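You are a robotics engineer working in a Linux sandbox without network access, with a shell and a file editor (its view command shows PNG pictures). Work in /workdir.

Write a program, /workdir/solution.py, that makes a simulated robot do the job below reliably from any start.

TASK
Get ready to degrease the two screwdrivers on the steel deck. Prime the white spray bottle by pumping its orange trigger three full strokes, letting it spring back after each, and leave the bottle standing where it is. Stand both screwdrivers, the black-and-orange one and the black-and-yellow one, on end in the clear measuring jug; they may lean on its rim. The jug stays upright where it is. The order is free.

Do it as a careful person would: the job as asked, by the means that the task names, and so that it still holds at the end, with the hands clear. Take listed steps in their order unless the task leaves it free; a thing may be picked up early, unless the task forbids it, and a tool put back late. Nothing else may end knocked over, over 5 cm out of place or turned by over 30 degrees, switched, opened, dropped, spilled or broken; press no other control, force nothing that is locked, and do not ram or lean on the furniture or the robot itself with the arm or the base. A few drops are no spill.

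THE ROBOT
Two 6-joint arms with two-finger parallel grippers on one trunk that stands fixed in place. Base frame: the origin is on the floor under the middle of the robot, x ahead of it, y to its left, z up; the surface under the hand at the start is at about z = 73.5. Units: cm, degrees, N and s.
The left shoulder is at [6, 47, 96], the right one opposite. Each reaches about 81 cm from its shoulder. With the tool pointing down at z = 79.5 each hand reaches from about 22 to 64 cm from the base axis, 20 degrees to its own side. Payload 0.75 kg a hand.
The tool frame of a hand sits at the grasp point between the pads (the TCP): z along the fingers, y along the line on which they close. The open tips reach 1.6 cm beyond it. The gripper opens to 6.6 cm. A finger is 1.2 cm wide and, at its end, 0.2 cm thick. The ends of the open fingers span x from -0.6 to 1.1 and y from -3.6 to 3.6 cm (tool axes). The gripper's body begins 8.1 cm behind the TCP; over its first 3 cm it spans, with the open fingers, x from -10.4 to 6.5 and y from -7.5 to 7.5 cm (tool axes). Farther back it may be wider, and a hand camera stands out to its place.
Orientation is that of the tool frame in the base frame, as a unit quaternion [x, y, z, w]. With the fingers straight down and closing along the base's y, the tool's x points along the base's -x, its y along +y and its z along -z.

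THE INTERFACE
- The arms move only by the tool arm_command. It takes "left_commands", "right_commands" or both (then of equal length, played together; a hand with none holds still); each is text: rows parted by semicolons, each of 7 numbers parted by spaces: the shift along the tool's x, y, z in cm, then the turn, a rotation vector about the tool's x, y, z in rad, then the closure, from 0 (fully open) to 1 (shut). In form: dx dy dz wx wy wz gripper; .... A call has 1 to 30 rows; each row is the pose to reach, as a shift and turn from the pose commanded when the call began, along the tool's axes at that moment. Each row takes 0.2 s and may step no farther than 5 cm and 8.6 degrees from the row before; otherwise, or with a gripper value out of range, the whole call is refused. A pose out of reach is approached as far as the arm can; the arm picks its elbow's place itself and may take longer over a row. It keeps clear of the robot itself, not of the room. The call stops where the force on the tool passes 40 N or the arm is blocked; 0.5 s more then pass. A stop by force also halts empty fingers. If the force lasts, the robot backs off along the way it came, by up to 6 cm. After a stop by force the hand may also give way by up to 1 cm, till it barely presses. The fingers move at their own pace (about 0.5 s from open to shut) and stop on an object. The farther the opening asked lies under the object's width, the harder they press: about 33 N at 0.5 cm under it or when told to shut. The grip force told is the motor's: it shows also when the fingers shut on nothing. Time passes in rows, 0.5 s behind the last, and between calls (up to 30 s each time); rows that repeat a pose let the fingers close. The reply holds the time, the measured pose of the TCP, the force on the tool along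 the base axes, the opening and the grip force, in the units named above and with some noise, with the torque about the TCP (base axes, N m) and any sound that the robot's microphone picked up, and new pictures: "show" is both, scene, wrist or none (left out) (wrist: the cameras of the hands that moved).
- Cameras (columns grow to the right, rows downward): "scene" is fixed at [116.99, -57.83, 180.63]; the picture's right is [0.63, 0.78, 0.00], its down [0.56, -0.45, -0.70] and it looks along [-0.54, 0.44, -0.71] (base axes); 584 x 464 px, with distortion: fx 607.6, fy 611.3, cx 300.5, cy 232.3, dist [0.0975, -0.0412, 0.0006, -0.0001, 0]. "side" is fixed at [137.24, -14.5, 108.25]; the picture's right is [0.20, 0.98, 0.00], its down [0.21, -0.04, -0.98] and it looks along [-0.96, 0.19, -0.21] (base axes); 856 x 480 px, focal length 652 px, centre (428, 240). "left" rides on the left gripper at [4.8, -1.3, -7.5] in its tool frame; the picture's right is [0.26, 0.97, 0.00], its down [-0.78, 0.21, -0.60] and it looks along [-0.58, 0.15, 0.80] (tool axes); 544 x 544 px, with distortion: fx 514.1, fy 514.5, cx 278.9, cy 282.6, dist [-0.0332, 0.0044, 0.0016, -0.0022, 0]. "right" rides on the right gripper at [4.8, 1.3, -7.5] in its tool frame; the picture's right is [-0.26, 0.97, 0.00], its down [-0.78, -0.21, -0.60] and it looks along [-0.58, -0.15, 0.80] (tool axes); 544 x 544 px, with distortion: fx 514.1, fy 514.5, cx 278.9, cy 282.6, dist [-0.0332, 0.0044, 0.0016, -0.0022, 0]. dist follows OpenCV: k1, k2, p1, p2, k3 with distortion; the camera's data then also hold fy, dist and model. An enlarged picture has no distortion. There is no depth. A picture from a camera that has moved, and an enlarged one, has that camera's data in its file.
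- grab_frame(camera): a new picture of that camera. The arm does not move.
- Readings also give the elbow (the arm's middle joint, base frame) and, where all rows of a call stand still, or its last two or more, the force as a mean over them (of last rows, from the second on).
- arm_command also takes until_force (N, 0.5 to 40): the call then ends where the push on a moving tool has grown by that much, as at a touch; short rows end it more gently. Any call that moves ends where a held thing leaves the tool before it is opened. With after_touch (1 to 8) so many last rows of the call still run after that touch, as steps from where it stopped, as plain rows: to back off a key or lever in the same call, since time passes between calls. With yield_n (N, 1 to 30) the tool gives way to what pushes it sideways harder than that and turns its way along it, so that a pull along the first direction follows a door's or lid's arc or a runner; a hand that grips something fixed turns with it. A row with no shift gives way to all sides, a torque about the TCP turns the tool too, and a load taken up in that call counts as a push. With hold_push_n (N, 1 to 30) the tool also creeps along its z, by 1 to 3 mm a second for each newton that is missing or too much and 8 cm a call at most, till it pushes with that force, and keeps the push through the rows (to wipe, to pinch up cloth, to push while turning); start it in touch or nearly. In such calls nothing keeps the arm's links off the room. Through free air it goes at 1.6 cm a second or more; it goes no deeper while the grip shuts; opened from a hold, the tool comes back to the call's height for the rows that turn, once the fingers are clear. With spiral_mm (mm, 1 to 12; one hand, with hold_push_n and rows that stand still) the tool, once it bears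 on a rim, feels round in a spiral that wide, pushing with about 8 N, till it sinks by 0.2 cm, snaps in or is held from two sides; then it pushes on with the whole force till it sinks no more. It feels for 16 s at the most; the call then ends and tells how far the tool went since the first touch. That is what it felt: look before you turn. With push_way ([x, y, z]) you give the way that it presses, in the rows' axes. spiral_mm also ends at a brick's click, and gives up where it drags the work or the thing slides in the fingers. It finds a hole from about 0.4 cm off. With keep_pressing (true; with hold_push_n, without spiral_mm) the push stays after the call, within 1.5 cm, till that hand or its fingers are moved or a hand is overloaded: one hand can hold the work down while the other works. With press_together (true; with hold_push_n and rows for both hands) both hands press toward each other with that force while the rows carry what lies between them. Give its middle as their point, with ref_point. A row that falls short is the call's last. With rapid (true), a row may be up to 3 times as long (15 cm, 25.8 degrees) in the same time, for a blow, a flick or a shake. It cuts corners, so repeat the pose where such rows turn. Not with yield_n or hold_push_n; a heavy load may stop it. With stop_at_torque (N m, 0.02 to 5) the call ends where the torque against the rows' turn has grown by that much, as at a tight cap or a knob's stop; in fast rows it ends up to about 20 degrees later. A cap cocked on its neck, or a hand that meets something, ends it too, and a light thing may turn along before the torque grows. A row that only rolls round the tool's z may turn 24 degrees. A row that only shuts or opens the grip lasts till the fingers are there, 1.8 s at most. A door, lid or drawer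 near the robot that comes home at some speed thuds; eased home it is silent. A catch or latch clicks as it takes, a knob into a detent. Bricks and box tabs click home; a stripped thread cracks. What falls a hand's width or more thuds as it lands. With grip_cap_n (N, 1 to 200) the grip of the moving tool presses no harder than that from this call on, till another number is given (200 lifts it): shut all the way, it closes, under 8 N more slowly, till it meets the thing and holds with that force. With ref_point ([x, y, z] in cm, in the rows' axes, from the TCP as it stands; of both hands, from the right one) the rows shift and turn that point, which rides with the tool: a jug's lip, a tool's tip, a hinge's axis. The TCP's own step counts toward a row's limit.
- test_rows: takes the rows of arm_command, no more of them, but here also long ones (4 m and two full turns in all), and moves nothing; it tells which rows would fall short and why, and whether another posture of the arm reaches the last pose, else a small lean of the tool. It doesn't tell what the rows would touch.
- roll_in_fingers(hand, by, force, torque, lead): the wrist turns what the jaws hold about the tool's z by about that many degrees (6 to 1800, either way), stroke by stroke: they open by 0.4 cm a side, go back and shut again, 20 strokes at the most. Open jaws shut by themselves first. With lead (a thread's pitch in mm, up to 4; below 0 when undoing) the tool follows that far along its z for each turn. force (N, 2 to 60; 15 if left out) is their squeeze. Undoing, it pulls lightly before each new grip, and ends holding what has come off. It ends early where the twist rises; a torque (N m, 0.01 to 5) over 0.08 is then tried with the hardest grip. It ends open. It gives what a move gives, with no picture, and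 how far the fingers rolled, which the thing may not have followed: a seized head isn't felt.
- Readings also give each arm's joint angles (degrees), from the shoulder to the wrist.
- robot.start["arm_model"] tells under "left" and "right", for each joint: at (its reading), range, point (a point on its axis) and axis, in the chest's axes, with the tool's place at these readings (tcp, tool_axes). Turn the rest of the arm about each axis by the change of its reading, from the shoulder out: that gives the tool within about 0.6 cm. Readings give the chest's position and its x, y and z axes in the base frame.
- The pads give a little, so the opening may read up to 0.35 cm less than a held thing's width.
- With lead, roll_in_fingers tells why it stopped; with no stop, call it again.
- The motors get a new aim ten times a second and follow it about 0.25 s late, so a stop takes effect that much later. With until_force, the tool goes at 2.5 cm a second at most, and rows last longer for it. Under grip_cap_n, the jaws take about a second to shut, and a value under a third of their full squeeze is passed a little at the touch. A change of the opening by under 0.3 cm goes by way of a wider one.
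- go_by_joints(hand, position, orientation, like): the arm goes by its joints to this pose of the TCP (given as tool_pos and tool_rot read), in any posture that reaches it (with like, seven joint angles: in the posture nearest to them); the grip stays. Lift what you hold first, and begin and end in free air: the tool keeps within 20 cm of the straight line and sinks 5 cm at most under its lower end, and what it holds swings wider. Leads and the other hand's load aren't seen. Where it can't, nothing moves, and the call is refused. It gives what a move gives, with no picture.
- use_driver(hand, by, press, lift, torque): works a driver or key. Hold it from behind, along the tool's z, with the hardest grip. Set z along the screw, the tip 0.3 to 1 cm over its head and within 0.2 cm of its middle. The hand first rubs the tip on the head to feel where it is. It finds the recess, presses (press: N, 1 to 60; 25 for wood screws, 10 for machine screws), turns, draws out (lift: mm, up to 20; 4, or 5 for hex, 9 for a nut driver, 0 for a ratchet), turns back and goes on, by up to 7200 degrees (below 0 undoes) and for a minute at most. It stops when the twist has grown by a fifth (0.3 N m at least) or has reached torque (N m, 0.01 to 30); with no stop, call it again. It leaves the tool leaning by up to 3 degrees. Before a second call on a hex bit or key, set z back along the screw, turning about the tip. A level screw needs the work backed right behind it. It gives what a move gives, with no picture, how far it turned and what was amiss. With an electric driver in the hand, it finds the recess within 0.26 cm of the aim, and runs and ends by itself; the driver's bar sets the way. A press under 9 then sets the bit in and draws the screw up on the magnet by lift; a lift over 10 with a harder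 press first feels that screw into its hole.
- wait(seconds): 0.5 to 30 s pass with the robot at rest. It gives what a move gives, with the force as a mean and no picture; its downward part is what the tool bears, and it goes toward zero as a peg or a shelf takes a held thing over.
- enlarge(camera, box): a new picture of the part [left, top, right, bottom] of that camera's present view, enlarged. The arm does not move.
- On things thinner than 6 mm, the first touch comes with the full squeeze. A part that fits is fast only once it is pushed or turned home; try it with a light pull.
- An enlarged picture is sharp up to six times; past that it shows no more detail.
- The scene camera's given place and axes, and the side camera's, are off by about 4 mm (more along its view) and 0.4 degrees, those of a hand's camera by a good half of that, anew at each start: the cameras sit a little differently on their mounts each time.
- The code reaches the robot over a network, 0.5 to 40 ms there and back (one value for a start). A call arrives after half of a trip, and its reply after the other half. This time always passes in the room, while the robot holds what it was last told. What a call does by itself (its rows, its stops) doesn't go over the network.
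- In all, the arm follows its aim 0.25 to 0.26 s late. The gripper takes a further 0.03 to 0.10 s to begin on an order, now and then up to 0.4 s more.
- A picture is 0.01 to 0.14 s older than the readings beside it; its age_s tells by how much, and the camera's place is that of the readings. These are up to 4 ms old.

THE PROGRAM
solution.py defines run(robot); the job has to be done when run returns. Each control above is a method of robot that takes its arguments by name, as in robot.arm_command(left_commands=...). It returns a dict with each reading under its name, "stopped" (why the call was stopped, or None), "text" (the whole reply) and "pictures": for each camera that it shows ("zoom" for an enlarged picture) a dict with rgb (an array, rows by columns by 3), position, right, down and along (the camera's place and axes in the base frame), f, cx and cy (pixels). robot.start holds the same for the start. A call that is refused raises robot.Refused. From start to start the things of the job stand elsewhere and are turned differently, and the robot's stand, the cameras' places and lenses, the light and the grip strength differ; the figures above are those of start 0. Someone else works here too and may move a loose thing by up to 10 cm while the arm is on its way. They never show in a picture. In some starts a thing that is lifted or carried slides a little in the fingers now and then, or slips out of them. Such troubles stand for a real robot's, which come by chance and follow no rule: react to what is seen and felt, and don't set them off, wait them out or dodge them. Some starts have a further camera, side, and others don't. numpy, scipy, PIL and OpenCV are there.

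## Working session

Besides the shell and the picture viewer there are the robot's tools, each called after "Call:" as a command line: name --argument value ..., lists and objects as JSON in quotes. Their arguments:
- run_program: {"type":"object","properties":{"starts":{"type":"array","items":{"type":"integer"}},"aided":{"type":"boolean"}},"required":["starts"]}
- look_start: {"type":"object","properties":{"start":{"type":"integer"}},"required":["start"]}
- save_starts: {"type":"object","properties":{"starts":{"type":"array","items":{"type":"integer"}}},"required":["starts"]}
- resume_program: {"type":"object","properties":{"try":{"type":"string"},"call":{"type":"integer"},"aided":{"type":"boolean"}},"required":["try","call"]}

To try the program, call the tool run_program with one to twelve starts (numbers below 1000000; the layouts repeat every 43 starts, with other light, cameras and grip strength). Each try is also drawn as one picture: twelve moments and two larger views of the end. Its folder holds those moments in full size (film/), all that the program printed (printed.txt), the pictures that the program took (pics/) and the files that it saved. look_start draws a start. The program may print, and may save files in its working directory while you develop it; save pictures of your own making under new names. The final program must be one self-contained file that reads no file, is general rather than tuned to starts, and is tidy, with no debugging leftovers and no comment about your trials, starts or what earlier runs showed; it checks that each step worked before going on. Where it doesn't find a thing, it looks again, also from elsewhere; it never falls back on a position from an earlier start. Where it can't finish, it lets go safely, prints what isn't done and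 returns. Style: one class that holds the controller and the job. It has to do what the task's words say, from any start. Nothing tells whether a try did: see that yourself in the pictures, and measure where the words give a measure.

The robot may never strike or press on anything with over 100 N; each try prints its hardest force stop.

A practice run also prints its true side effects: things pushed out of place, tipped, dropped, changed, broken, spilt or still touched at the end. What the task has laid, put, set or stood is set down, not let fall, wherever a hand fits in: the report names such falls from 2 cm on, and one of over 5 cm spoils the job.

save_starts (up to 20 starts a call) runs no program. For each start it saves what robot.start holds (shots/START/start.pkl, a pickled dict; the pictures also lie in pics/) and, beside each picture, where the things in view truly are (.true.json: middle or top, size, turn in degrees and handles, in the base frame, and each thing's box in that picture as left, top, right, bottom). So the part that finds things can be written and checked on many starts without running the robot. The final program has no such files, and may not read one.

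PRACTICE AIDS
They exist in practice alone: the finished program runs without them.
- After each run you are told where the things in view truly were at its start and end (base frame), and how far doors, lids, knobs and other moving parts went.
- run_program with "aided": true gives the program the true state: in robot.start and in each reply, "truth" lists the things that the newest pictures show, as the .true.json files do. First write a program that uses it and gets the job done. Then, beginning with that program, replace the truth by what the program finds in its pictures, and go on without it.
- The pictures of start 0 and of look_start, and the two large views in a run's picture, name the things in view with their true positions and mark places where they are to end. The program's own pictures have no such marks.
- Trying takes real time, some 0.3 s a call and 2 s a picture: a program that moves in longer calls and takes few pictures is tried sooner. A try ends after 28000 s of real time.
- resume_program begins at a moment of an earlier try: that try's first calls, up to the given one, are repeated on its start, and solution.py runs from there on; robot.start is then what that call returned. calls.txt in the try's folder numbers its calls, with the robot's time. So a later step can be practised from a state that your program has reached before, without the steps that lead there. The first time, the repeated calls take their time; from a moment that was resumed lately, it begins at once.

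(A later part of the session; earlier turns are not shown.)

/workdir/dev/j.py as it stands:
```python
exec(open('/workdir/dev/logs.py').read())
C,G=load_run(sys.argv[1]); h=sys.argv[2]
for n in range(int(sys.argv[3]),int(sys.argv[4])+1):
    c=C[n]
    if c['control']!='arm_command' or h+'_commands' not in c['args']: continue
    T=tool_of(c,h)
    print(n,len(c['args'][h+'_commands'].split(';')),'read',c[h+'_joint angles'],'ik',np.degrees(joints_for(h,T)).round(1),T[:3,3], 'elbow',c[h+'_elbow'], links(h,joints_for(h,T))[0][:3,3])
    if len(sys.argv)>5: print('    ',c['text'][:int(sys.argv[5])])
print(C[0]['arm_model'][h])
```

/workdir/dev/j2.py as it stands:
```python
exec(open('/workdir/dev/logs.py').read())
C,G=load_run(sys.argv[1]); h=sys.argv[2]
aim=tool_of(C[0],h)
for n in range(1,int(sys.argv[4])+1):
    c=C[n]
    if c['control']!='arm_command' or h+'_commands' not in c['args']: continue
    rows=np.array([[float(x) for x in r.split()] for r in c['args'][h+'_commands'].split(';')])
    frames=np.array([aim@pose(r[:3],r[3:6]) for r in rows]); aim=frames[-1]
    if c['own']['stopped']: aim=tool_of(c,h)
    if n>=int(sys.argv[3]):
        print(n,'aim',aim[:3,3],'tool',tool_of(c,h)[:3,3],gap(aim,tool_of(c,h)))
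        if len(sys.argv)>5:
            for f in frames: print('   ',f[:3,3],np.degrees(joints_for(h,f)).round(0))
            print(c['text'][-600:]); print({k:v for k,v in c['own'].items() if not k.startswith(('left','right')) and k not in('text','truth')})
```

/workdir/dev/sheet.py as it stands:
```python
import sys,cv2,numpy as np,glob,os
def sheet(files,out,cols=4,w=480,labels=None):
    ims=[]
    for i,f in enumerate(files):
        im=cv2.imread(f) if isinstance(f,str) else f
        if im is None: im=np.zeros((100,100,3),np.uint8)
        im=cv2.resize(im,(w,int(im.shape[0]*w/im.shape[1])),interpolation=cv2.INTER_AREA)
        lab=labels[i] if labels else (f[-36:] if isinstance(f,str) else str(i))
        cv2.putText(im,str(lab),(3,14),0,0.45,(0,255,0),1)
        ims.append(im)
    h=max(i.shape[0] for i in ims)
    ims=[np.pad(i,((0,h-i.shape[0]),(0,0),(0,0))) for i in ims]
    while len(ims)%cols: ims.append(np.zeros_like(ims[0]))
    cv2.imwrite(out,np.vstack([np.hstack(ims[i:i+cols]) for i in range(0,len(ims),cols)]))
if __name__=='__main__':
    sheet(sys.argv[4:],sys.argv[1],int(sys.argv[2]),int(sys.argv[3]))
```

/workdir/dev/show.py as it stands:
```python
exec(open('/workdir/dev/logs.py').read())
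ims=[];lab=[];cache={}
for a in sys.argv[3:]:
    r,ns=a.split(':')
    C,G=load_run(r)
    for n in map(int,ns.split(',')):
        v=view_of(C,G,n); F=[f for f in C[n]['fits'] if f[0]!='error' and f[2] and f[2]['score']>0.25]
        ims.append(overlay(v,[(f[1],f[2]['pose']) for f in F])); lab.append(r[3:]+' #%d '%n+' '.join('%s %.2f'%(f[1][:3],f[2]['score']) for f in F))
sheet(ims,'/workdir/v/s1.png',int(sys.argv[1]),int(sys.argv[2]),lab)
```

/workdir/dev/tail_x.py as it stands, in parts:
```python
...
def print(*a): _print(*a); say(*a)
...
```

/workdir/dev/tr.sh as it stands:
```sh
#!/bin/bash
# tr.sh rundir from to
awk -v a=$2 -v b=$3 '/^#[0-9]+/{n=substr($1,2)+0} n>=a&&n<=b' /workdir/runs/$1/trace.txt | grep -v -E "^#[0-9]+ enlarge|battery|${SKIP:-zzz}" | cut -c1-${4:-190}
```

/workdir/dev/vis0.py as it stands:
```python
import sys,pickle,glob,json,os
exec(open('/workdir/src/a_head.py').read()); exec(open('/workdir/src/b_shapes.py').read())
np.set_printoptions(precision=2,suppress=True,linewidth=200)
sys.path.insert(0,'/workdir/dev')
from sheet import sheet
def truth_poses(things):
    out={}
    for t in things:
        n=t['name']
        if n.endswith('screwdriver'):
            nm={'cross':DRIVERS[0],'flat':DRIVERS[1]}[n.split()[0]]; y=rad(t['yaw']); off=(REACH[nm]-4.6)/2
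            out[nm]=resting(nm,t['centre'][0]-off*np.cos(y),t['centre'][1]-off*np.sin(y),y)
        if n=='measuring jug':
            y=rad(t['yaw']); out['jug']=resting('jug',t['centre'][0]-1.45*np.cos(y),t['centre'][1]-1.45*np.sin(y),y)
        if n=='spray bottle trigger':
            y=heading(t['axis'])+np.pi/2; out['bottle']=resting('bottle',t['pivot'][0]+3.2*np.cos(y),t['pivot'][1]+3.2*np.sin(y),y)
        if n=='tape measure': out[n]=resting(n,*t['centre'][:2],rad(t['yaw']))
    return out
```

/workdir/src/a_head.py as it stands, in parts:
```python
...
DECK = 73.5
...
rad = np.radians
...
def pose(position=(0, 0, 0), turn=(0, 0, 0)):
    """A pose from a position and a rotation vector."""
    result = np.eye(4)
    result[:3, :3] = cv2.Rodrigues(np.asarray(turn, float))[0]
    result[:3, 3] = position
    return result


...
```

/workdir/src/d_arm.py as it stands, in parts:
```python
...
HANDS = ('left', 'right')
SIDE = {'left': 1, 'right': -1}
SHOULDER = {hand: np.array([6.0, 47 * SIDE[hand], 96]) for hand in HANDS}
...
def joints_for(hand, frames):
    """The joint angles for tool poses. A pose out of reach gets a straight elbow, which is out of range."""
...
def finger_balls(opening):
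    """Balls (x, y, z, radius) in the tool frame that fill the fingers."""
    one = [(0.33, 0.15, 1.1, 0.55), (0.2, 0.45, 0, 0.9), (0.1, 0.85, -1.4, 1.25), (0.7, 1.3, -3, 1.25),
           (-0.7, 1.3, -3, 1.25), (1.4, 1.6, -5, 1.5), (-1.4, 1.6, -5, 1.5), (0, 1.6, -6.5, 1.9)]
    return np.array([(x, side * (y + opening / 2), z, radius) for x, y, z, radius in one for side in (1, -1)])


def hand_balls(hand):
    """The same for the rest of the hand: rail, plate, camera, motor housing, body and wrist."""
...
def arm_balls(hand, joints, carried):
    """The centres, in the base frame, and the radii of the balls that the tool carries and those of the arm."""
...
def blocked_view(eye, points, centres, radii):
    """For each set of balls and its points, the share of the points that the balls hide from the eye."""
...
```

View /workdir/v/s1.png

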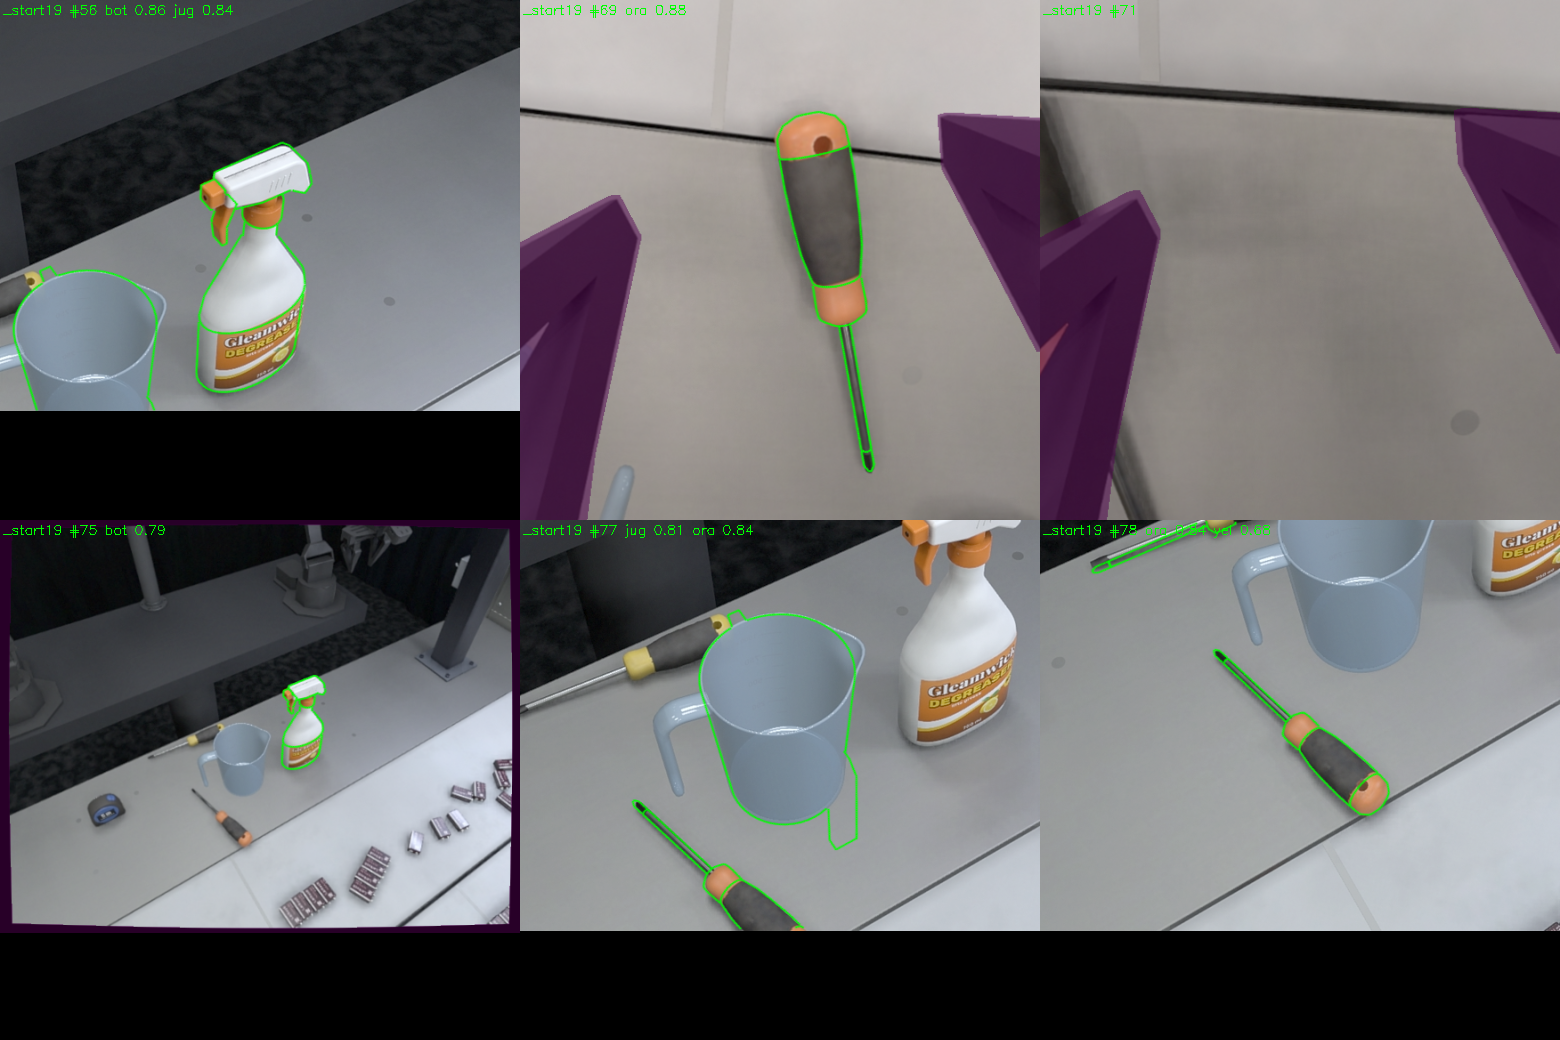

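```bash
cd /workdir && sed -i "s/        v=view_of(C,G,n);/        while not C[n]['pictures']: n+=1\n        v=view_of(C,G,n);/" dev/show.py && python3 dev/show.py 3 520 014_start9:163,170,175,177,189,191 && python3 dev/j2.py 014_start9 left 176 176 v | cut -c1-200 | head -12; python3 dev/j.py 014_start9 left 168 182; python3 - <<'EOF'
import pickle
L=pickle.load(open('/workdir/runs/014_start9/log.pkl','rb'))
for e in L:
    if e[0]=='call' and e[4]==176: print(e[3]['text'][:900])
EOF
```

```text
176 aim [48.35  5.29 89.85] tool [48.35  5.29 89.85] (np.float64(0.0), np.float64(0.0))
    [48.42  5.05 92.09] [-45.  51.  36.   2.  86. 146.]
    [48.29  4.46 94.35] [-46.  49.  36.   3.  85. 143.]
    [47.96  3.68 97.79] [-47.  46.  36.   5.  84. 138.]
    [ 47.52   3.08 100.99] [-49.  43.  36.   6.  83. 135.]
    [ 46.91   2.59 104.53] [-50.  40.  35.   8.  82. 130.]
    [ 46.22   2.28 107.8 ] [-51.  37.  35.  10.  82. 126.]
    [ 45.43   2.13 111.08] [-52.  34.  35.  12.  81. 122.]
    [ 44.53   2.13 114.36] [-54.  31.  35.  13.  80. 118.]
    [ 43.53   2.31 117.64] [-55.  28.  35.  15.  79. 114.]
    [ 42.44   2.66 120.89] [-56.  26.  35.  17.  79. 111.]
    [ 41.28   3.19 124.11] [-57.  23.  35.  18.  78. 107.]
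168 30 read [39.5, 22.2, 0.0, 69.1, -1.5, 86.0, -126.4] ik [-39.5  22.2  69.2   1.5  86.  126.3] [ 43.19  17.03 100.84] elbow [19.2, 36.25, 121.58] [ 19.01  36.29 121.53]
169 17 read [44.3, 54.9, 0.0, 37.0, -1.5, 86.2, -147.5] ik [-44.3  55.   36.8   1.5  86.4 147.4] [48.3   6.4  87.47] elbow [26.0, 27.53, 108.3] [ 26.02  27.44 108.34]
176 30 read [45.5, 52.5, 0.0, 37.1, -2.8, 84.6, -144.7] ik [-45.5  52.4  37.4   2.7  84.4 144.6] [48.35  5.29 89.85] elbow [24.95, 27.4, 109.74] [ 25.22  27.46 109.58]
182 22 read [46.6, 33.1, 0.0, 76.2, -11.8, 56.2, -138.1] ik [-46.6  33.2  76.1  11.8  56.3 138.1] [46.12  9.55 88.92] elbow [20.66, 31.72, 117.91] [ 20.71  31.46 117.86]
{'at': [-44.85, 5.11, 0.0, 104.74, -0.02, 72.19, -44.8], 'range': [[-175.0, 175.0], [-104.0, 70.0], [0.0, 0.0], [2.0, 178.0], [-175.0, 175.0], [-105.0, 126.0], [-175.0, 175.0]], 'point': [[6.0, 47.0, -4.8], [6.0, 47.0, 0.0], [6.0, 47.0, 0.0], [12.1, 53.07, 29.35], [25.43, 66.34, 22.56], [32.1, 72.97, 19.17], [31.84, 72.71, 8.7]], 'axis': [[0.0, 0.0, -1.0], [-0.7053, 0.7089, 0.0], [0.0, 0.0, 0.0], [-0.7053, 0.7089, 0.0], [-0.6668, -0.6634, 0.3395], [-0.7052, 0.709, 0.0004], [0.0254, 0.0247, 0.9994]], 'slides': [False, False, False, False, False, False, False], 'tcp': [31.6, 72.48, -0.8], 'tool_axes': [[-0.9997, -0.0013, 0.0247], [-0.0019, 0.9997, -0.0247], [-0.0246, -0.0247, -0.9994]]}
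time_s: 207.7
left_tool_pos: [48.35, 5.29, 89.85]
left_tool_rot: [0.994, -0.089, 0.054, 0.015]
left_wrist_force: [-2.6, 3.3, 2.5]
left_ft_torque: [-0.21, -0.34, 0.01]
left_opening: 6.6
left_gripper_force: 0.1
left_joint angles: [45.5, 52.5, 0.0, 37.1, -2.8, 84.6, -144.7]
left_elbow: [24.95, 27.4, 109.74]
right_tool_pos: [26.97, -45.32, 105.7]
right_tool_rot: [0.0, 1.0, -0.002, -0.007]
right_wrist_force: [3.1, 2.3, 2.8]
right_ft_torque: [-0.09, 0.34, -0.03]
right_opening: 6.58
right_gripper_force: 0.1
right_joint angles: [4.8, -27.7, 0.0, 117.0, -0.1, 91.5, 4.7]
right_elbow: [-2.73, -47.82, 125.22]
left joints allow a turn about the tool's z of: [30.0, -320.0]
chest position: [0.01, -0.02, 95.99]
chest axes: [[1.0, 0.0, 0.0], [0.0, 1.0, 0.0], [0.0, 0.0, 1.0]]
stops so far: 1, the hardest at 40 N
stopped in row 3 (left hand): the force on the tool passed its limit at 40 N (the readings are
```

View /workdir/v/s1.png

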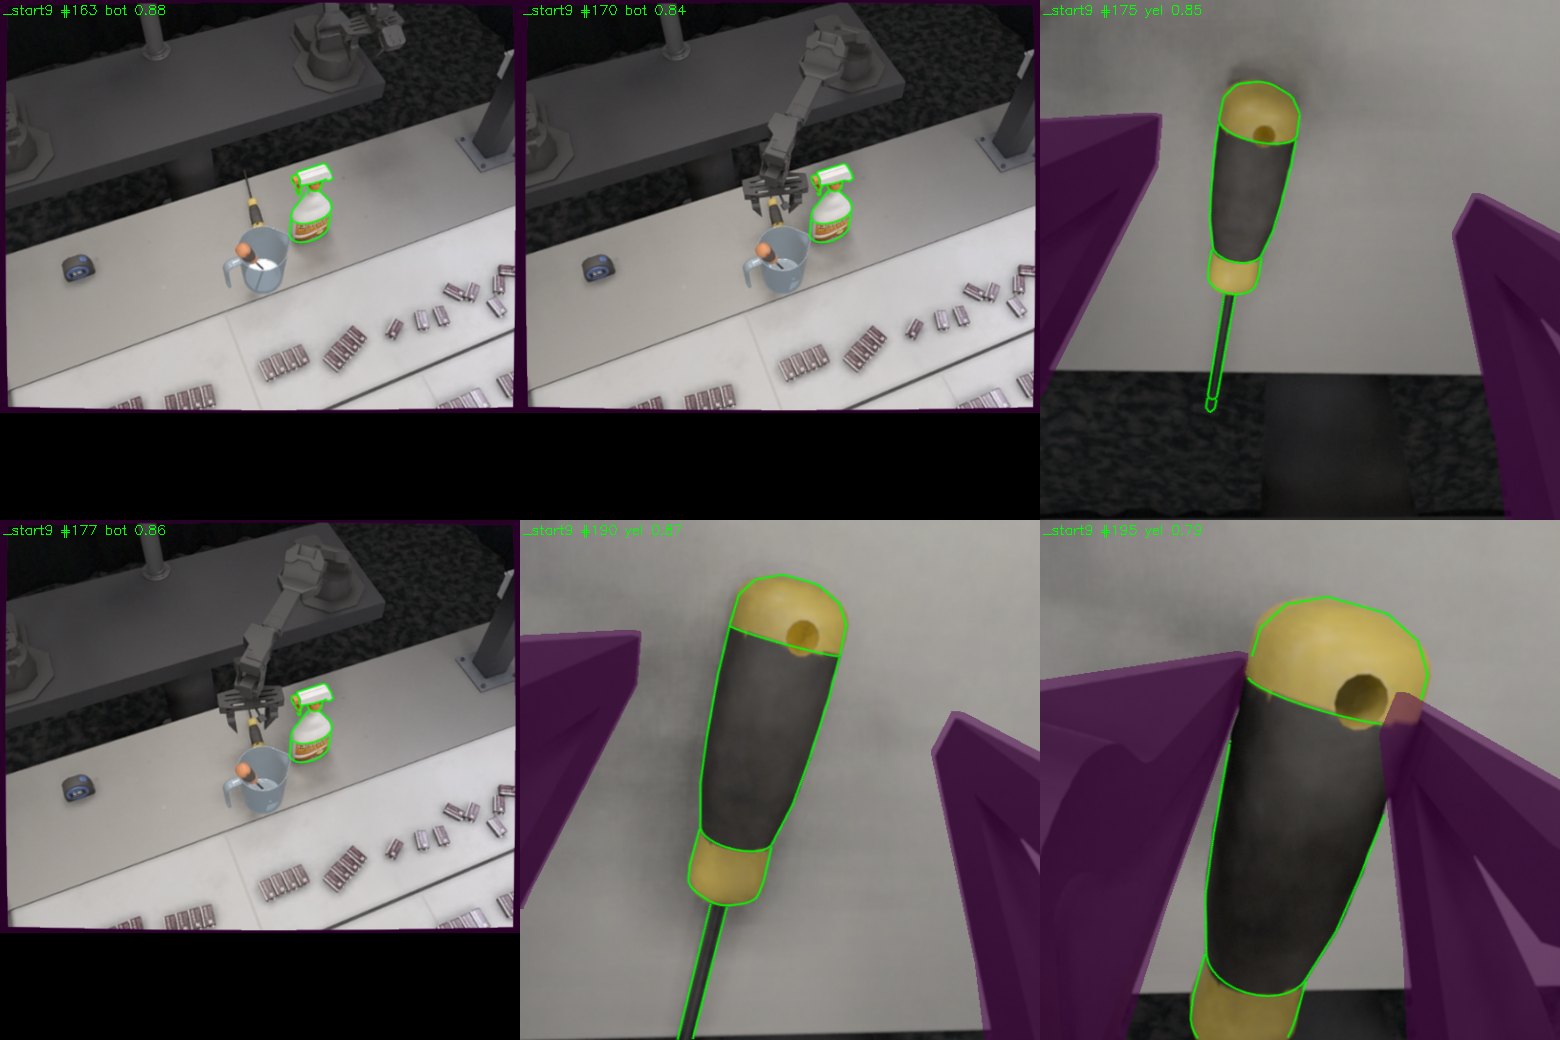

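```bash
cd /workdir && SKIP='tape measure|sight bottle|^STEP (recover|park)' dev/tr.sh 014_start24 78 114 180; python3 dev/show.py 3 520 014_start24:1,88,98,99,101,106
```

```text
#78 t118 r 12 [ 53.54 -22.66  83.94] miss [-0.21  0.18  0.06] o 3.08 32.6 F [-3.3, -1.2, -10.3]
#79 grab_frame right
      truth cross screwdriver [50.8, -29.4, 83.0] -112.0 19 [80.8, 85.3] [[52.9, -24.1, 83.1]]
    match orange screwdriver score 0.83 shown 1.00 [ 52.65 -24.4   82.97] yaw -117 [-0.45 -0.05 -0.48] [ 0.16  1.95 -5.87]
    load [-2.05  0.11  0.73] change [0.4  0.03 0.44] [-0.16  0.9   6.12]
#80 grab_frame scene
      truth cross screwdriver [50.8, -29.4, 83.0] -112.0 19 [80.8, 85.3] [[53.0, -24.1, 83.1]]
      truth cross screwdriver [50.9, -29.4, 83.1] -112.0 19 [80.8, 85.3] [[53.0, -24.1, 83.2]]
#83 t124 r 21 [ 41.51  -4.93 108.77] miss [-0.06 -0.11 -0.17] o 3.07 33.4 F [3.8, 0.2, 4.5]
#84 grab_frame right
      truth cross screwdriver [42.3, -5.0, 99.4] -34.0 73 [89.2, 109.7] [[40.5, -3.7, 104.7]]
    match orange screwdriver score 0.77 shown 1.00 [ 41.73  -4.56 106.56] yaw -25 [-0.09  0.1  -0.05] [ 0.07  1.23 -0.31]
    load [-2.12  0.22  0.73] change [0.08 0.1  0.02] [0.04 1.15 0.52]
#85 grab_frame scene
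      truth cross screwdriver [42.3, -5.0, 99.4] -34.0 73 [89.1, 109.7] [[40.5, -3.7, 104.6]]
#89 grab_frame right
    match orange screwdriver score 0.78 shown 1.00 [ 41.72  -4.56 106.49] yaw -25 [-0.06 -0.01  0.02] [ 0.19 -0.03  0.  ]
    load [-2.18  0.21  0.75] change [ 0.06 -0.02 -0.02] [-0.19 -0.   -0.01]
    sight_rim jug score 0.95 shown 0.11 [45.06 -4.05 74.56] yaw -0 [0.51 0.52 1.06] [ 0.13 -0.07 -0.03]
    sight_rim jug score 0.58 shown 1.00 [44.53 -4.76 73.5 ] yaw -0 [-3.01 -0.17  0.  ] [ 0. -0. -0.]
    seek orange screwdriver score 0.89 shown 1.00 [ 39.24  -2.98 105.39] yaw -31 [-0.01  0.05 -0.06] [-4.83 -5.51 -0.42]
    error [-0.56  1.22  0.73] handle-jug [-5.31  1.61 31.89]
#91 t128 r 5 [ 44.25  -6.79 109.45] miss [-0.04 -0.12 -0.33] o 3.04 33.4 F [-18.5, -7.9, -3.8]
#92 grab_frame right
      truth cross screwdriver [44.2, -6.2, 99.8] -36.0 78 [89.4, 110.3] [[42.9, -5.2, 105.3]]
    match orange screwdriver score 0.75 shown 1.00 [ 44.22  -6.27 107.26] yaw -15 [ 0.07 -0.02  0.01] [-0.03 -0.22 -0.29]
    load [-2.11  0.2   0.75] change [-0.07 -0.   -0.  ] [-0.02 -0.27  0.25]
    sight_rim jug score 0.84 shown 0.22 [43.47 -2.44 73.68] yaw 1 [-0.53 -2.12 -0.55] [ 0.36 -0.16 -0.07]
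    sight_rim jug score 0.58 shown 1.00 [44.47 -4.76 73.5 ] yaw -0 [ 2.93 -0.17  0.  ] [-0.  0. -0.]
    seek orange screwdriver score 0.87 shown 1.00 [ 41.06  -3.22 107.04] yaw -36 [-0.13  0.06 -0.18] [-1.56 -0.28  0.11]
    error [-0.1   1.    0.12] handle-jug [-3.49  1.37 33.54]
#94 t130 r 3 [ 44.82  -8.12 108.8 ] miss [-0.02 -0.04 -0.18] o 3.04 32.7 F [-1.6, 0.5, 2.9]
#95 grab_frame right
      truth cross screwdriver [44.6, -7.2, 99.1] -31.0 80 [88.7, 109.6] [[43.4, -6.4, 104.6]]
    match orange screwdriver score 0.74 shown 1.00 [ 44.79  -7.52 106.64] yaw 2 [0.01 0.01 0.  ] [-0.07 -0.25 -0.03]
    load [-2.11  0.21  0.74] change [-0.    0.01  0.01] [ 0.04 -0.26 -0.01]
    sight_rim jug score 0.79 shown 0.27 [43.82 -2.41 74.39] yaw 1 [-0.63  1.21  0.77] [-0.19 -0.06  0.04]
    sight_rim jug score 0.58 shown 1.00 [44.51 -4.76 73.5 ] yaw -0 [-3.04 -0.17  0.  ] [-0.  0. -0.]
    seek orange screwdriver score 0.85 shown 1.00 [ 41.78  -4.94 105.96] yaw -30 [-0.11 -0.02 -0.11] [0.13 0.42 0.31]
    error [0.13 1.12 0.81] handle-jug [-2.76 -0.35 32.46]
#97 t134 r 10 [43.69 -6.46 98.41] miss [-0.06 -0.02  0.1 ] o 3.04 33.0 F [3.1, -0.1, 4.6]
#98 grab_frame right
      truth cross screwdriver [43.0, -5.5, 88.9] -24.0 81 [78.5, 99.4] [[41.8, -4.9, 94.4]]
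    match orange screwdriver score 0.80 shown 1.00 [43.69 -5.82 96.22] yaw 7 [-0.04 -0.    0.02] [-0.04  0.06 -0.17]
    load [-2.14  0.21  0.76] change [ 0.04  0.   -0.02] [0.04 0.02 0.18]
    sight_rim jug score 0.65 shown 0.23 [44.7  -2.67 73.19] yaw 0 [ 0.01 -2.25 -1.13] [ 0.38 -0.12 -0.07]
    sight_rim jug score 0.55 shown 0.97 [44.51 -4.74 73.5 ] yaw -0 [-0.03 -3.14  0.  ] [ 0.  0. -0.]
Trouble: the jug is not where it was.
  (at #99 in stand)
STEP check_grip ['right']
#100 t138 r 16 [ 44.77  -8.16 108.77] miss [-0.05 -0.04 -0.03] o 3.04 32.7 F [-3.6, 1.8, -8.6]
STEP stand ['orange screwdriver']
#101 grab_frame right
      truth cross screwdriver [44.7, -7.3, 99.1] -31.0 79 [88.7, 109.6] [[43.4, -6.5, 104.6]]
    match orange screwdriver score 0.76 shown 1.00 [ 44.78  -7.58 106.6 ] yaw -2 [ 0.04  0.01 -0.02] [ 0.03  0.11 -0.33]
    load [-2.1   0.24  0.74] change [-0.04  0.03  0.02] [-0.03  0.06  0.35]
#102 t144 r 22 [ 26.99 -45.15 105.5 ] miss [-0.01 -0.15 -0.5 ] o 3.01 33.5 F [12.2, 1.2, 6.5]
#103 grab_frame scene
      truth cross screwdriver [35.1, -44.7, 104.9] 9.0 3 [103.1, 106.7] [[29.5, -45.6, 104.8]]
#107 t148 l 14 [ 26.84  11.82 105.79] miss [-0.16 -0.18 -0.21] o 6.57 0.1 F [-5.9, 12.8, -7.4]
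#108 grab_frame left
      truth cross screwdriver [35.0, -44.7, 104.8] 10.0 3 [103.1, 106.5] [[29.5, -45.7, 104.7]]
    sight yellow screwdriver score 0.90 shown 1.00 [47.06  8.27 75.28] yaw -172 [-0.98  0.22  0.03] 
#109 t153 l 17 [ 47.04  35.58 106.31] miss [ 0.04 -0.42  0.31] o 6.57 0.1 F [-13.6, 3.2, -5.6]
#110 grab_frame left
      truth cross screwdriver [35.0, -44.7, 104.7] 10.0 2 [103.1, 106.4] [[29.4, -45.7, 104.7]]
    sight yellow screwdriver score 0.57 shown 1.00 [47.95  8.02 74.86] yaw -175 [0.19 0.78 0.17] 
#111 t158 l 16 [ 27.02  37.6  105.86] miss [ 0.02 -0.4  -0.14] o 6.57 0.1 F [10.7, -3.3, 7.7]
#112 grab_frame left
      truth cross screwdriver [35.0, -44.7, 104.7] 10.0 2 [103.1, 106.3] [[29.4, -45.7, 104.6]]
#112 searched ['jug'] missing {'jug', 'orange screwdriver'}
Trouble: the jug was not found.
  (at #112 in stand)
#113 t160 l 6 [ 27.06  44.64 105.95] miss [ 0.06 -0.36 -0.05] o 6.57 0.1 F [11.6, -2.9, 5.3]
STEP check_grip ['right']
STEP stand ['orange screwdriver']
#114 grab_frame right
      truth cross screwdriver [35.0, -44.7, 104.7] 10.0 3 [103.0, 106.3] [[29.4, -45.7, 104.6]]
    match orange screwdriver score 0.80 shown 1.00 [ 29.17 -45.02 104.63] yaw 6 [-0.25 -0.05 -0.05] [0.1  0.46 0.76]
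    load [-2.35  0.16  0.72] change [ 0.23 -0.11  0.02] [-0.    0.59 -0.67]
```

View /workdir/v/s1.png

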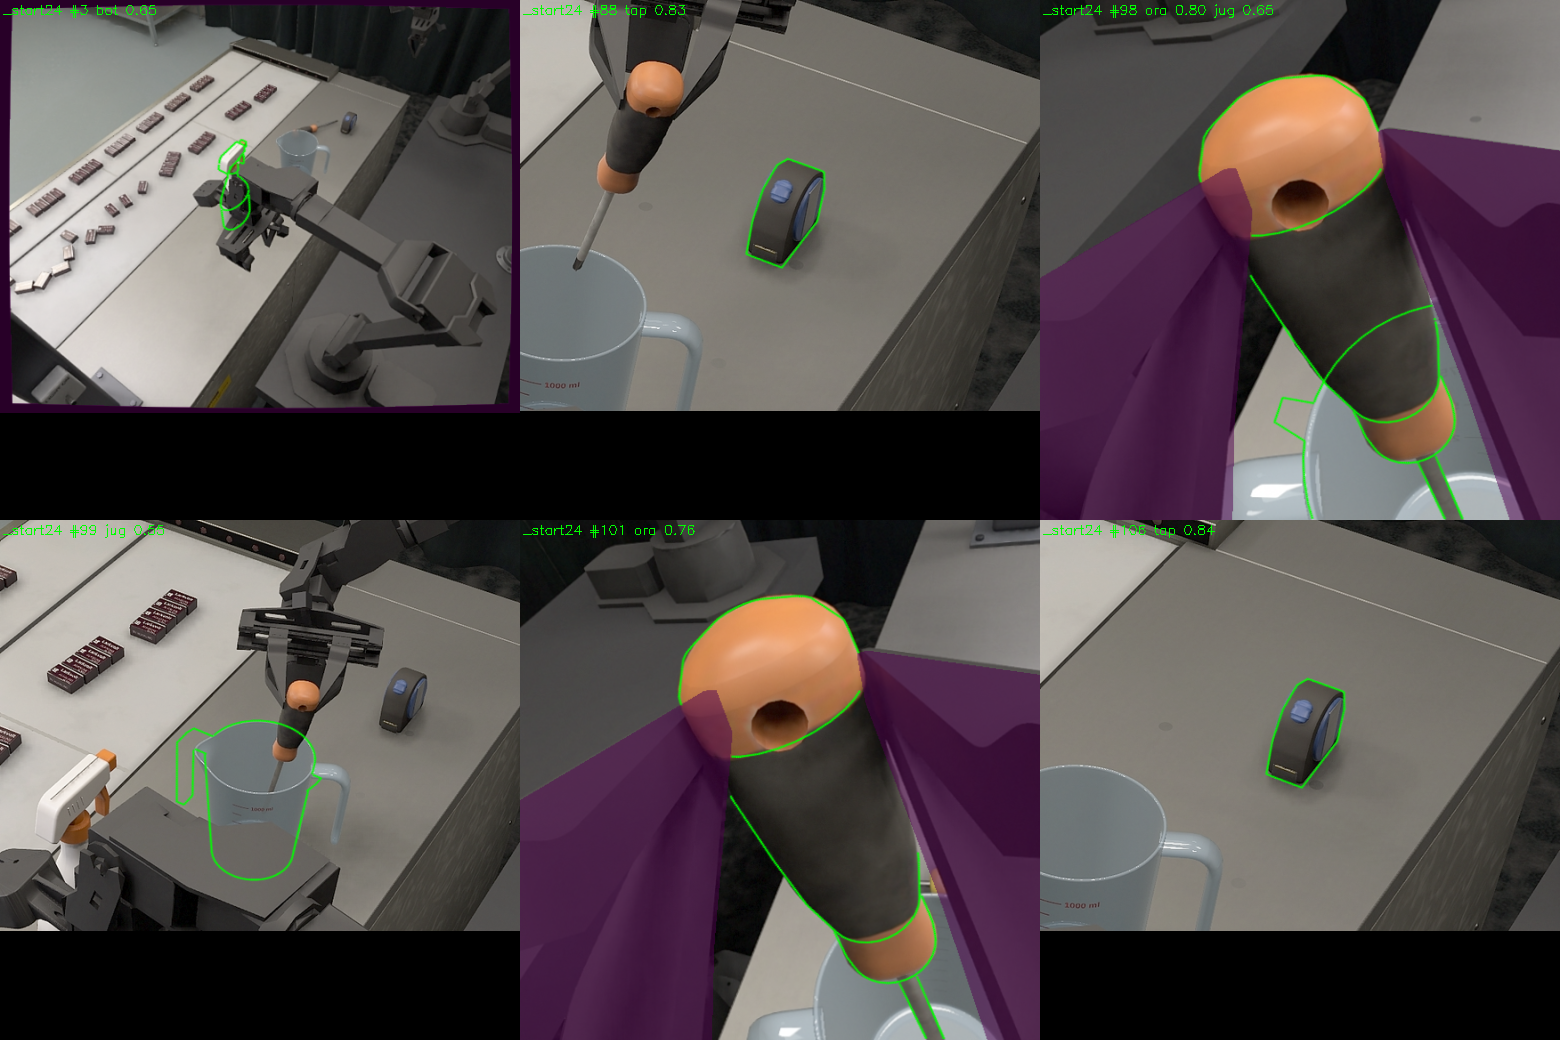

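```bash
cd /workdir && cat > dev/t_park.py <<'EOF'
exec(open('/workdir/dev/logs.py').read())
grid=np.mgrid[34:67:4,-52:26:4,DECK:DECK+15:14].reshape(3,-1).T
cands={h:[pose(SHOULDER[h]*(1,1,0),rad(a)*SIDE[h]*Z)@pose((21,0,106),np.pi*Y) for a in (0,30,60,90)] for h in HANDS}
for s in range(33):
    if s==6: continue
    d=pickle.load(open('/workdir/shots/%d/start.pkl'%s,'rb')); eye=np.array(d['pictures']['scene']['position'])
    out=[]
    for h in HANDS:
        car=np.vstack([finger_balls(6.6),hand_balls(h)])
        out.append([int(100*blocked_view(eye,grid,*arm_balls(h,joints_for(h,c),car))) for c in cands[h]])
    print(s,eye.round(),out,'side' in d['pictures'],np.round(d['left_tool_pos']),np.round(d['right_tool_pos']))
EOF
python3 dev/t_park.py; python3 dev/show.py 3 520 014_start24:108,110,112,189,207,208
```

```text
0 [117. -58. 181.] [[0, 0, 0, 0], [0, 0, 0, 0]] True [ 37.  66. 103.] [ 38. -25.  99.]
1 [ 93. -48. 167.] [[0, 0, 0, 0], [0, 0, 0, 0]] True [ 31.  57. 109.] [ 38. -33. 100.]
2 [ 97. -25. 160.] [[0, 0, 0, 0], [0, 0, 0, 0]] True [ 36.  67. 104.] [ 48. -37.  99.]
3 [ 64. -53. 171.] [[0, 0, 0, 0], [0, 0, 0, 0]] True [ 34.  70. 103.] [ 40. -24.  96.]
4 [ 97. -47. 164.] [[0, 0, 0, 0], [0, 0, 0, 0]] True [ 30.  58. 105.] [ 33. -25. 104.]
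5 [123. -20. 191.] [[0, 0, 0, 0], [0, 0, 0, 0]] True [ 35.  69. 100.] [ 44. -31.  98.]
7 [117.  25. 151.] [[0, 0, 0, 0], [0, 0, 0, 0]] True [ 39.  63. 105.] [ 41. -34. 102.]
8 [ 96. -42. 148.] [[0, 0, 0, 0], [0, 0, 0, 0]] True [ 29.  61. 101.] [ 36. -28. 101.]
9 [118. -18. 199.] [[0, 0, 0, 0], [0, 0, 0, 0]] True [32. 72. 95.] [ 34. -11. 104.]
10 [121.   4. 194.] [[0, 0, 0, 0], [0, 0, 0, 0]] True [ 37.  66. 102.] [ 42. -35. 101.]
11 [ 96. -67. 187.] [[0, 0, 0, 0], [0, 0, 0, 0]] True [36. 66. 96.] [ 36. -21. 106.]
12 [127. -16. 147.] [[0, 0, 0, 0], [0, 0, 0, 0]] True [ 39.  62. 101.] [ 37. -27. 101.]
13 [ 95. -45. 150.] [[0, 0, 0, 0], [0, 0, 0, 0]] True [ 35.  69. 100.] [ 37. -20. 103.]
14 [101. -35. 155.] [[0, 0, 0, 0], [0, 0, 0, 0]] True [ 28.  62. 102.] [ 36. -21. 101.]
15 [113.  41. 148.] [[0, 0, 0, 0], [0, 0, 0, 0]] True [ 33.  71. 101.] [ 37. -19.  99.]
16 [101. -66. 147.] [[0, 0, 0, 0], [0, 0, 0, 0]] True [ 31.  57. 109.] [ 37. -36. 103.]
17 [ 99.   8. 153.] [[0, 0, 0, 0], [0, 0, 0, 0]] True [ 34.  10. 101.] [ 38. -31. 104.]
18 [109. -63. 193.] [[0, 0, 0, 0], [0, 0, 0, 0]] True [ 31.  57. 105.] [ 42. -33.  99.]
19 [ 99. -29. 158.] [[0, 0, 0, 0], [0, 0, 0, 0]] True [ 28.  62. 100.] [ 31. -17. 106.]
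20 [112. -39. 160.] [[0, 0, 0, 0], [0, 0, 0, 0]] True [ 38.  65. 101.] [ 34. -25. 105.]
21 [-32. -28. 158.] [[0, 0, 0, 0], [3, 1, 10, 15]] True [40. 60. 98.] [ 34. -32. 100.]
22 [122. -54. 186.] [[0, 0, 0, 0], [0, 0, 0, 0]] True [38. 64. 94.] [ 38. -34. 106.]
23 [ 94. -42. 154.] [[0, 0, 0, 0], [0, 0, 0, 0]] True [ 38.  64. 103.] [ 33. -31. 102.]
24 [  3.  77. 168.] [[25, 4, 0, 0], [0, 0, 0, 0]] True [33. 71. 98.] [ 32. -15. 104.]
25 [ 62. -58. 158.] [[0, 0, 0, 0], [0, 0, 0, 0]] True [37. 65. 98.] [ 37. -24. 100.]
26 [ 85. -32. 160.] [[0, 0, 0, 0], [0, 0, 0, 0]] True [ 25.  65. 106.] [ 33. -13.  99.]
27 [ 62. -80. 200.] [[0, 0, 0, 0], [0, 0, 0, 0]] True [ 29.  61. 103.] [ 39. -25. 103.]
28 [ 72. -46. 168.] [[0, 0, 0, 0], [0, 0, 0, 0]] True [ 36.  67. 105.] [ 37. -19. 100.]
29 [ 94. -22. 174.] [[0, 0, 0, 0], [0, 0, 0, 0]] True [ 38.  62. 112.] [ 45. -35.  98.]
30 [ 97. -23. 148.] [[0, 0, 0, 0], [0, 0, 0, 0]] True [37. 66. 98.] [ 38. -17.  96.]
31 [ 81. -59. 173.] [[0, 0, 0, 0], [0, 0, 0, 0]] True [ 39.  61. 100.] [ 38. -31. 102.]
32 [ 93. -70. 155.] [[0, 0, 0, 0], [0, 0, 0, 0]] True [ 40.  60. 103.] [ 36. -34. 102.]
```

View /workdir/v/s1.png

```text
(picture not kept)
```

```bash
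cd /workdir && SKIP='tape measure|sight bottle|^STEP (recover|park)|match |grab_frame' dev/tr.sh 014_start24 278 300 180; python3 dev/j.py 014_start24 left 278 298 | cut -c1-150
```

```text
      truth flat screwdriver [41.9, 35.0, 82.6] 63.0 22 [80.5, 84.7] [[39.1, 29.6, 82.5]]
    load [-1.23  0.    2.83] change [0. 0. 0.] [0. 0. 0.]
      truth flat screwdriver [41.9, 34.9, 82.6] 63.0 22 [80.5, 84.7] [[39.1, 29.6, 82.5]]
      truth flat screwdriver [41.9, 34.9, 82.6] 63.0 22 [80.5, 84.8] [[39.1, 29.6, 82.5]]
      truth flat screwdriver [41.9, 34.9, 82.6] 63.0 22 [80.5, 84.8] [[39.2, 29.6, 82.5]]
      truth flat screwdriver [41.9, 34.9, 82.6] 63.0 22 [80.5, 84.8] [[39.2, 29.6, 82.6]]
#284 t408 l 39 [ 44.14  -1.75 109.72] miss [-0.41 -0.43 -0.78] o 2.41 32.8 F [-13.5, 27.3, -11.4]
      truth flat screwdriver [45.7, -3.6, 100.6] -103.0 88 [89.7, 111.4] [[46.1, -2.1, 106.4]]
    load [-1.49  0.12  2.97] change [0.29 0.11 0.08] [ 0.31 -0.23  1.98]
    sight jug score 0.85 shown 0.89 [44.56 -4.65 73.5 ] yaw -0 [ 0.44 -0.65 -0.  ] 
      truth flat screwdriver [45.7, -3.6, 100.6] -102.0 88 [89.7, 111.4] [[46.1, -2.1, 106.4]]
    sight jug score 0.78 shown 0.85 [44.56 -4.62 73.5 ] yaw -0 [ 0.5   0.53 -0.  ] 
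    load [-1.5   0.24  3.04] change [ 0.05  0.12 -0.02] [0.17 0.14 1.57]
    sight_rim jug score 0.86 shown 0.19 [44.55 -5.06 73.58] yaw 0 [-0.02 -0.46  0.08] [0.07 0.02 0.01]
      truth flat screwdriver [45.7, -3.6, 100.6] -102.0 88 [89.8, 111.4] [[46.1, -2.1, 106.4]]
    sight_rim jug score 0.87 shown 0.85 [44.51 -4.64 73.5 ] yaw -0 [-0.06 -0.04  0.  ] [ 0.  0. -0.]
    seek yellow screwdriver score 0.88 shown 1.00 [ 45.13  -1.95 106.71] yaw -92 [0.17 0.09 0.1 ] [2.02 0.04 0.06]
    error [ 0.33 -1.72  0.09] handle-jug [ 0.56  2.65 33.21]
#291 t410 l 3 [ 44.32  -2.19 110.08] miss [-0.59 -0.55 -0.71] o 2.41 32.6 F [-13.3, 27.9, -12.2]
#292 t412 l 3 [ 44.64  -1.87 111.5 ] miss [-0.27 -0.23  0.71] o 2.41 33.2 F [6.3, -11.7, -1.9]
#293 t413 l 3 [ 44.93  -1.69 109.61] miss [ 0.02 -0.05 -1.18] o 2.41 31.9 F [10.9, -22.1, 9.2]
#294 t414 l 3 [ 44.73  -1.26 111.9 ] miss [-0.18  0.38  1.11] o 2.41 32.9 F [-6.1, 12.3, -10.8]
      truth flat screwdriver [46.2, -2.9, 102.6] -104.0 88 [91.8, 113.5] [[46.6, -1.5, 108.5]]
    load [-1.52  0.2   3.05] change [ 0.02 -0.04 -0.01] [-0.11 -0.04  0.08]
    sight_rim jug score 0.82 shown 0.24 [44.8  -5.64 73.33] yaw -0 [-3.16  0.68 -0.26] [-0.05 -0.52  0.01]
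    sight_rim jug score 0.87 shown 0.85 [44.52 -4.63 73.5 ] yaw -0 [-0.06 -3.03  0.  ] [ 0.  0. -0.]
    seek yellow screwdriver score 0.87 shown 1.00 [ 45.37  -0.83 109.12] yaw -92 [ 0.23 -0.16  0.03] [-0.23 -0.3   0.46]
    error [ 0.78 -2.23 -0.17] handle-jug [ 0.8   3.77 35.62]
Trouble: the left arm cannot follow a straight line there.
  (at #296 in stand)
STEP check_grip ['left']
STEP lay_down ['left']
    load [-1.52  0.2   3.07] change [ 0.02  0.   -0.02] [-0.01 -0.05  0.41]
#299 t436 l 47 [38.   26.3  84.68] miss [0.37 0.09 0.19] o 2.41 33.1 F [2.0, -4.9, 3.3]
#300 t439 l 11 [37.75 26.19 77.82] miss [ 0.12 -0.02  0.33] o 2.41 32.7 F [-1.8, 0.9, 5.7]
283 30 read [60.8, 28.8, 0.0, 51.5, -43.1, 84.0, -53.6] ik [-60.8  28.8  51.6  43.1  83.9  53.5] [ 44.05   6.69 110.49] elbow [15.51, 29.9, 119.33] [ 
284 10 read [63.8, 38.6, 0.0, 37.8, -41.1, 76.3, -106.3] ik [-63.8  38.5  37.9  41.   76.1 106.4] [ 44.14  -1.75 109.72] elbow [16.44, 25.92, 115.78] 
291 4 read [63.8, 44.3, 0.0, 25.9, -39.9, 82.5, -111.7] ik [-63.8  44.2  26.1  39.9  82.3 111.6] [ 44.32  -2.19 110.08] elbow [17.21, 24.41, 113.4] [ 
292 4 read [63.5, 43.4, 0.0, 25.4, -40.2, 81.9, -111.3] ik [-63.5  43.5  25.1  40.   82.1 111.4] [ 44.64  -1.87 111.5 ] elbow [17.38, 24.43, 113.67] [
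293 4 read [63.2, 43.7, 0.0, 27.8, -40.1, 81.7, -110.4] ik [-63.2  43.9  27.5  40.1  81.9 110.4] [ 44.93  -1.69 109.61] elbow [17.34, 24.68, 113.76] [
294 4 read [63.2, 43.1, 0.0, 24.9, -40.1, 83.2, -111.9] ik [-63.2  43.   25.1  40.1  83.1 111.9] [ 44.73  -1.26 111.9 ] elbow [17.17, 25.09, 113.84] [
298 30 read [41.7, 7.8, 0.0, 57.5, -56.2, 71.0, 44.5] ik [-41.7   7.7  57.6  56.4  70.9 -44.7] [ 51.92  27.11 130.65] elbow [13.42, 40.05, 125.08] [ 1
{'at': [-42.2, 3.89, 0.0, 101.61, -0.04, 76.53, -42.2], 'range': [[-175.0, 175.0], [-104.0, 70.0], [0.0, 0.0], [2.0, 178.0], [-175.0, 175.0], [-105.0,
```

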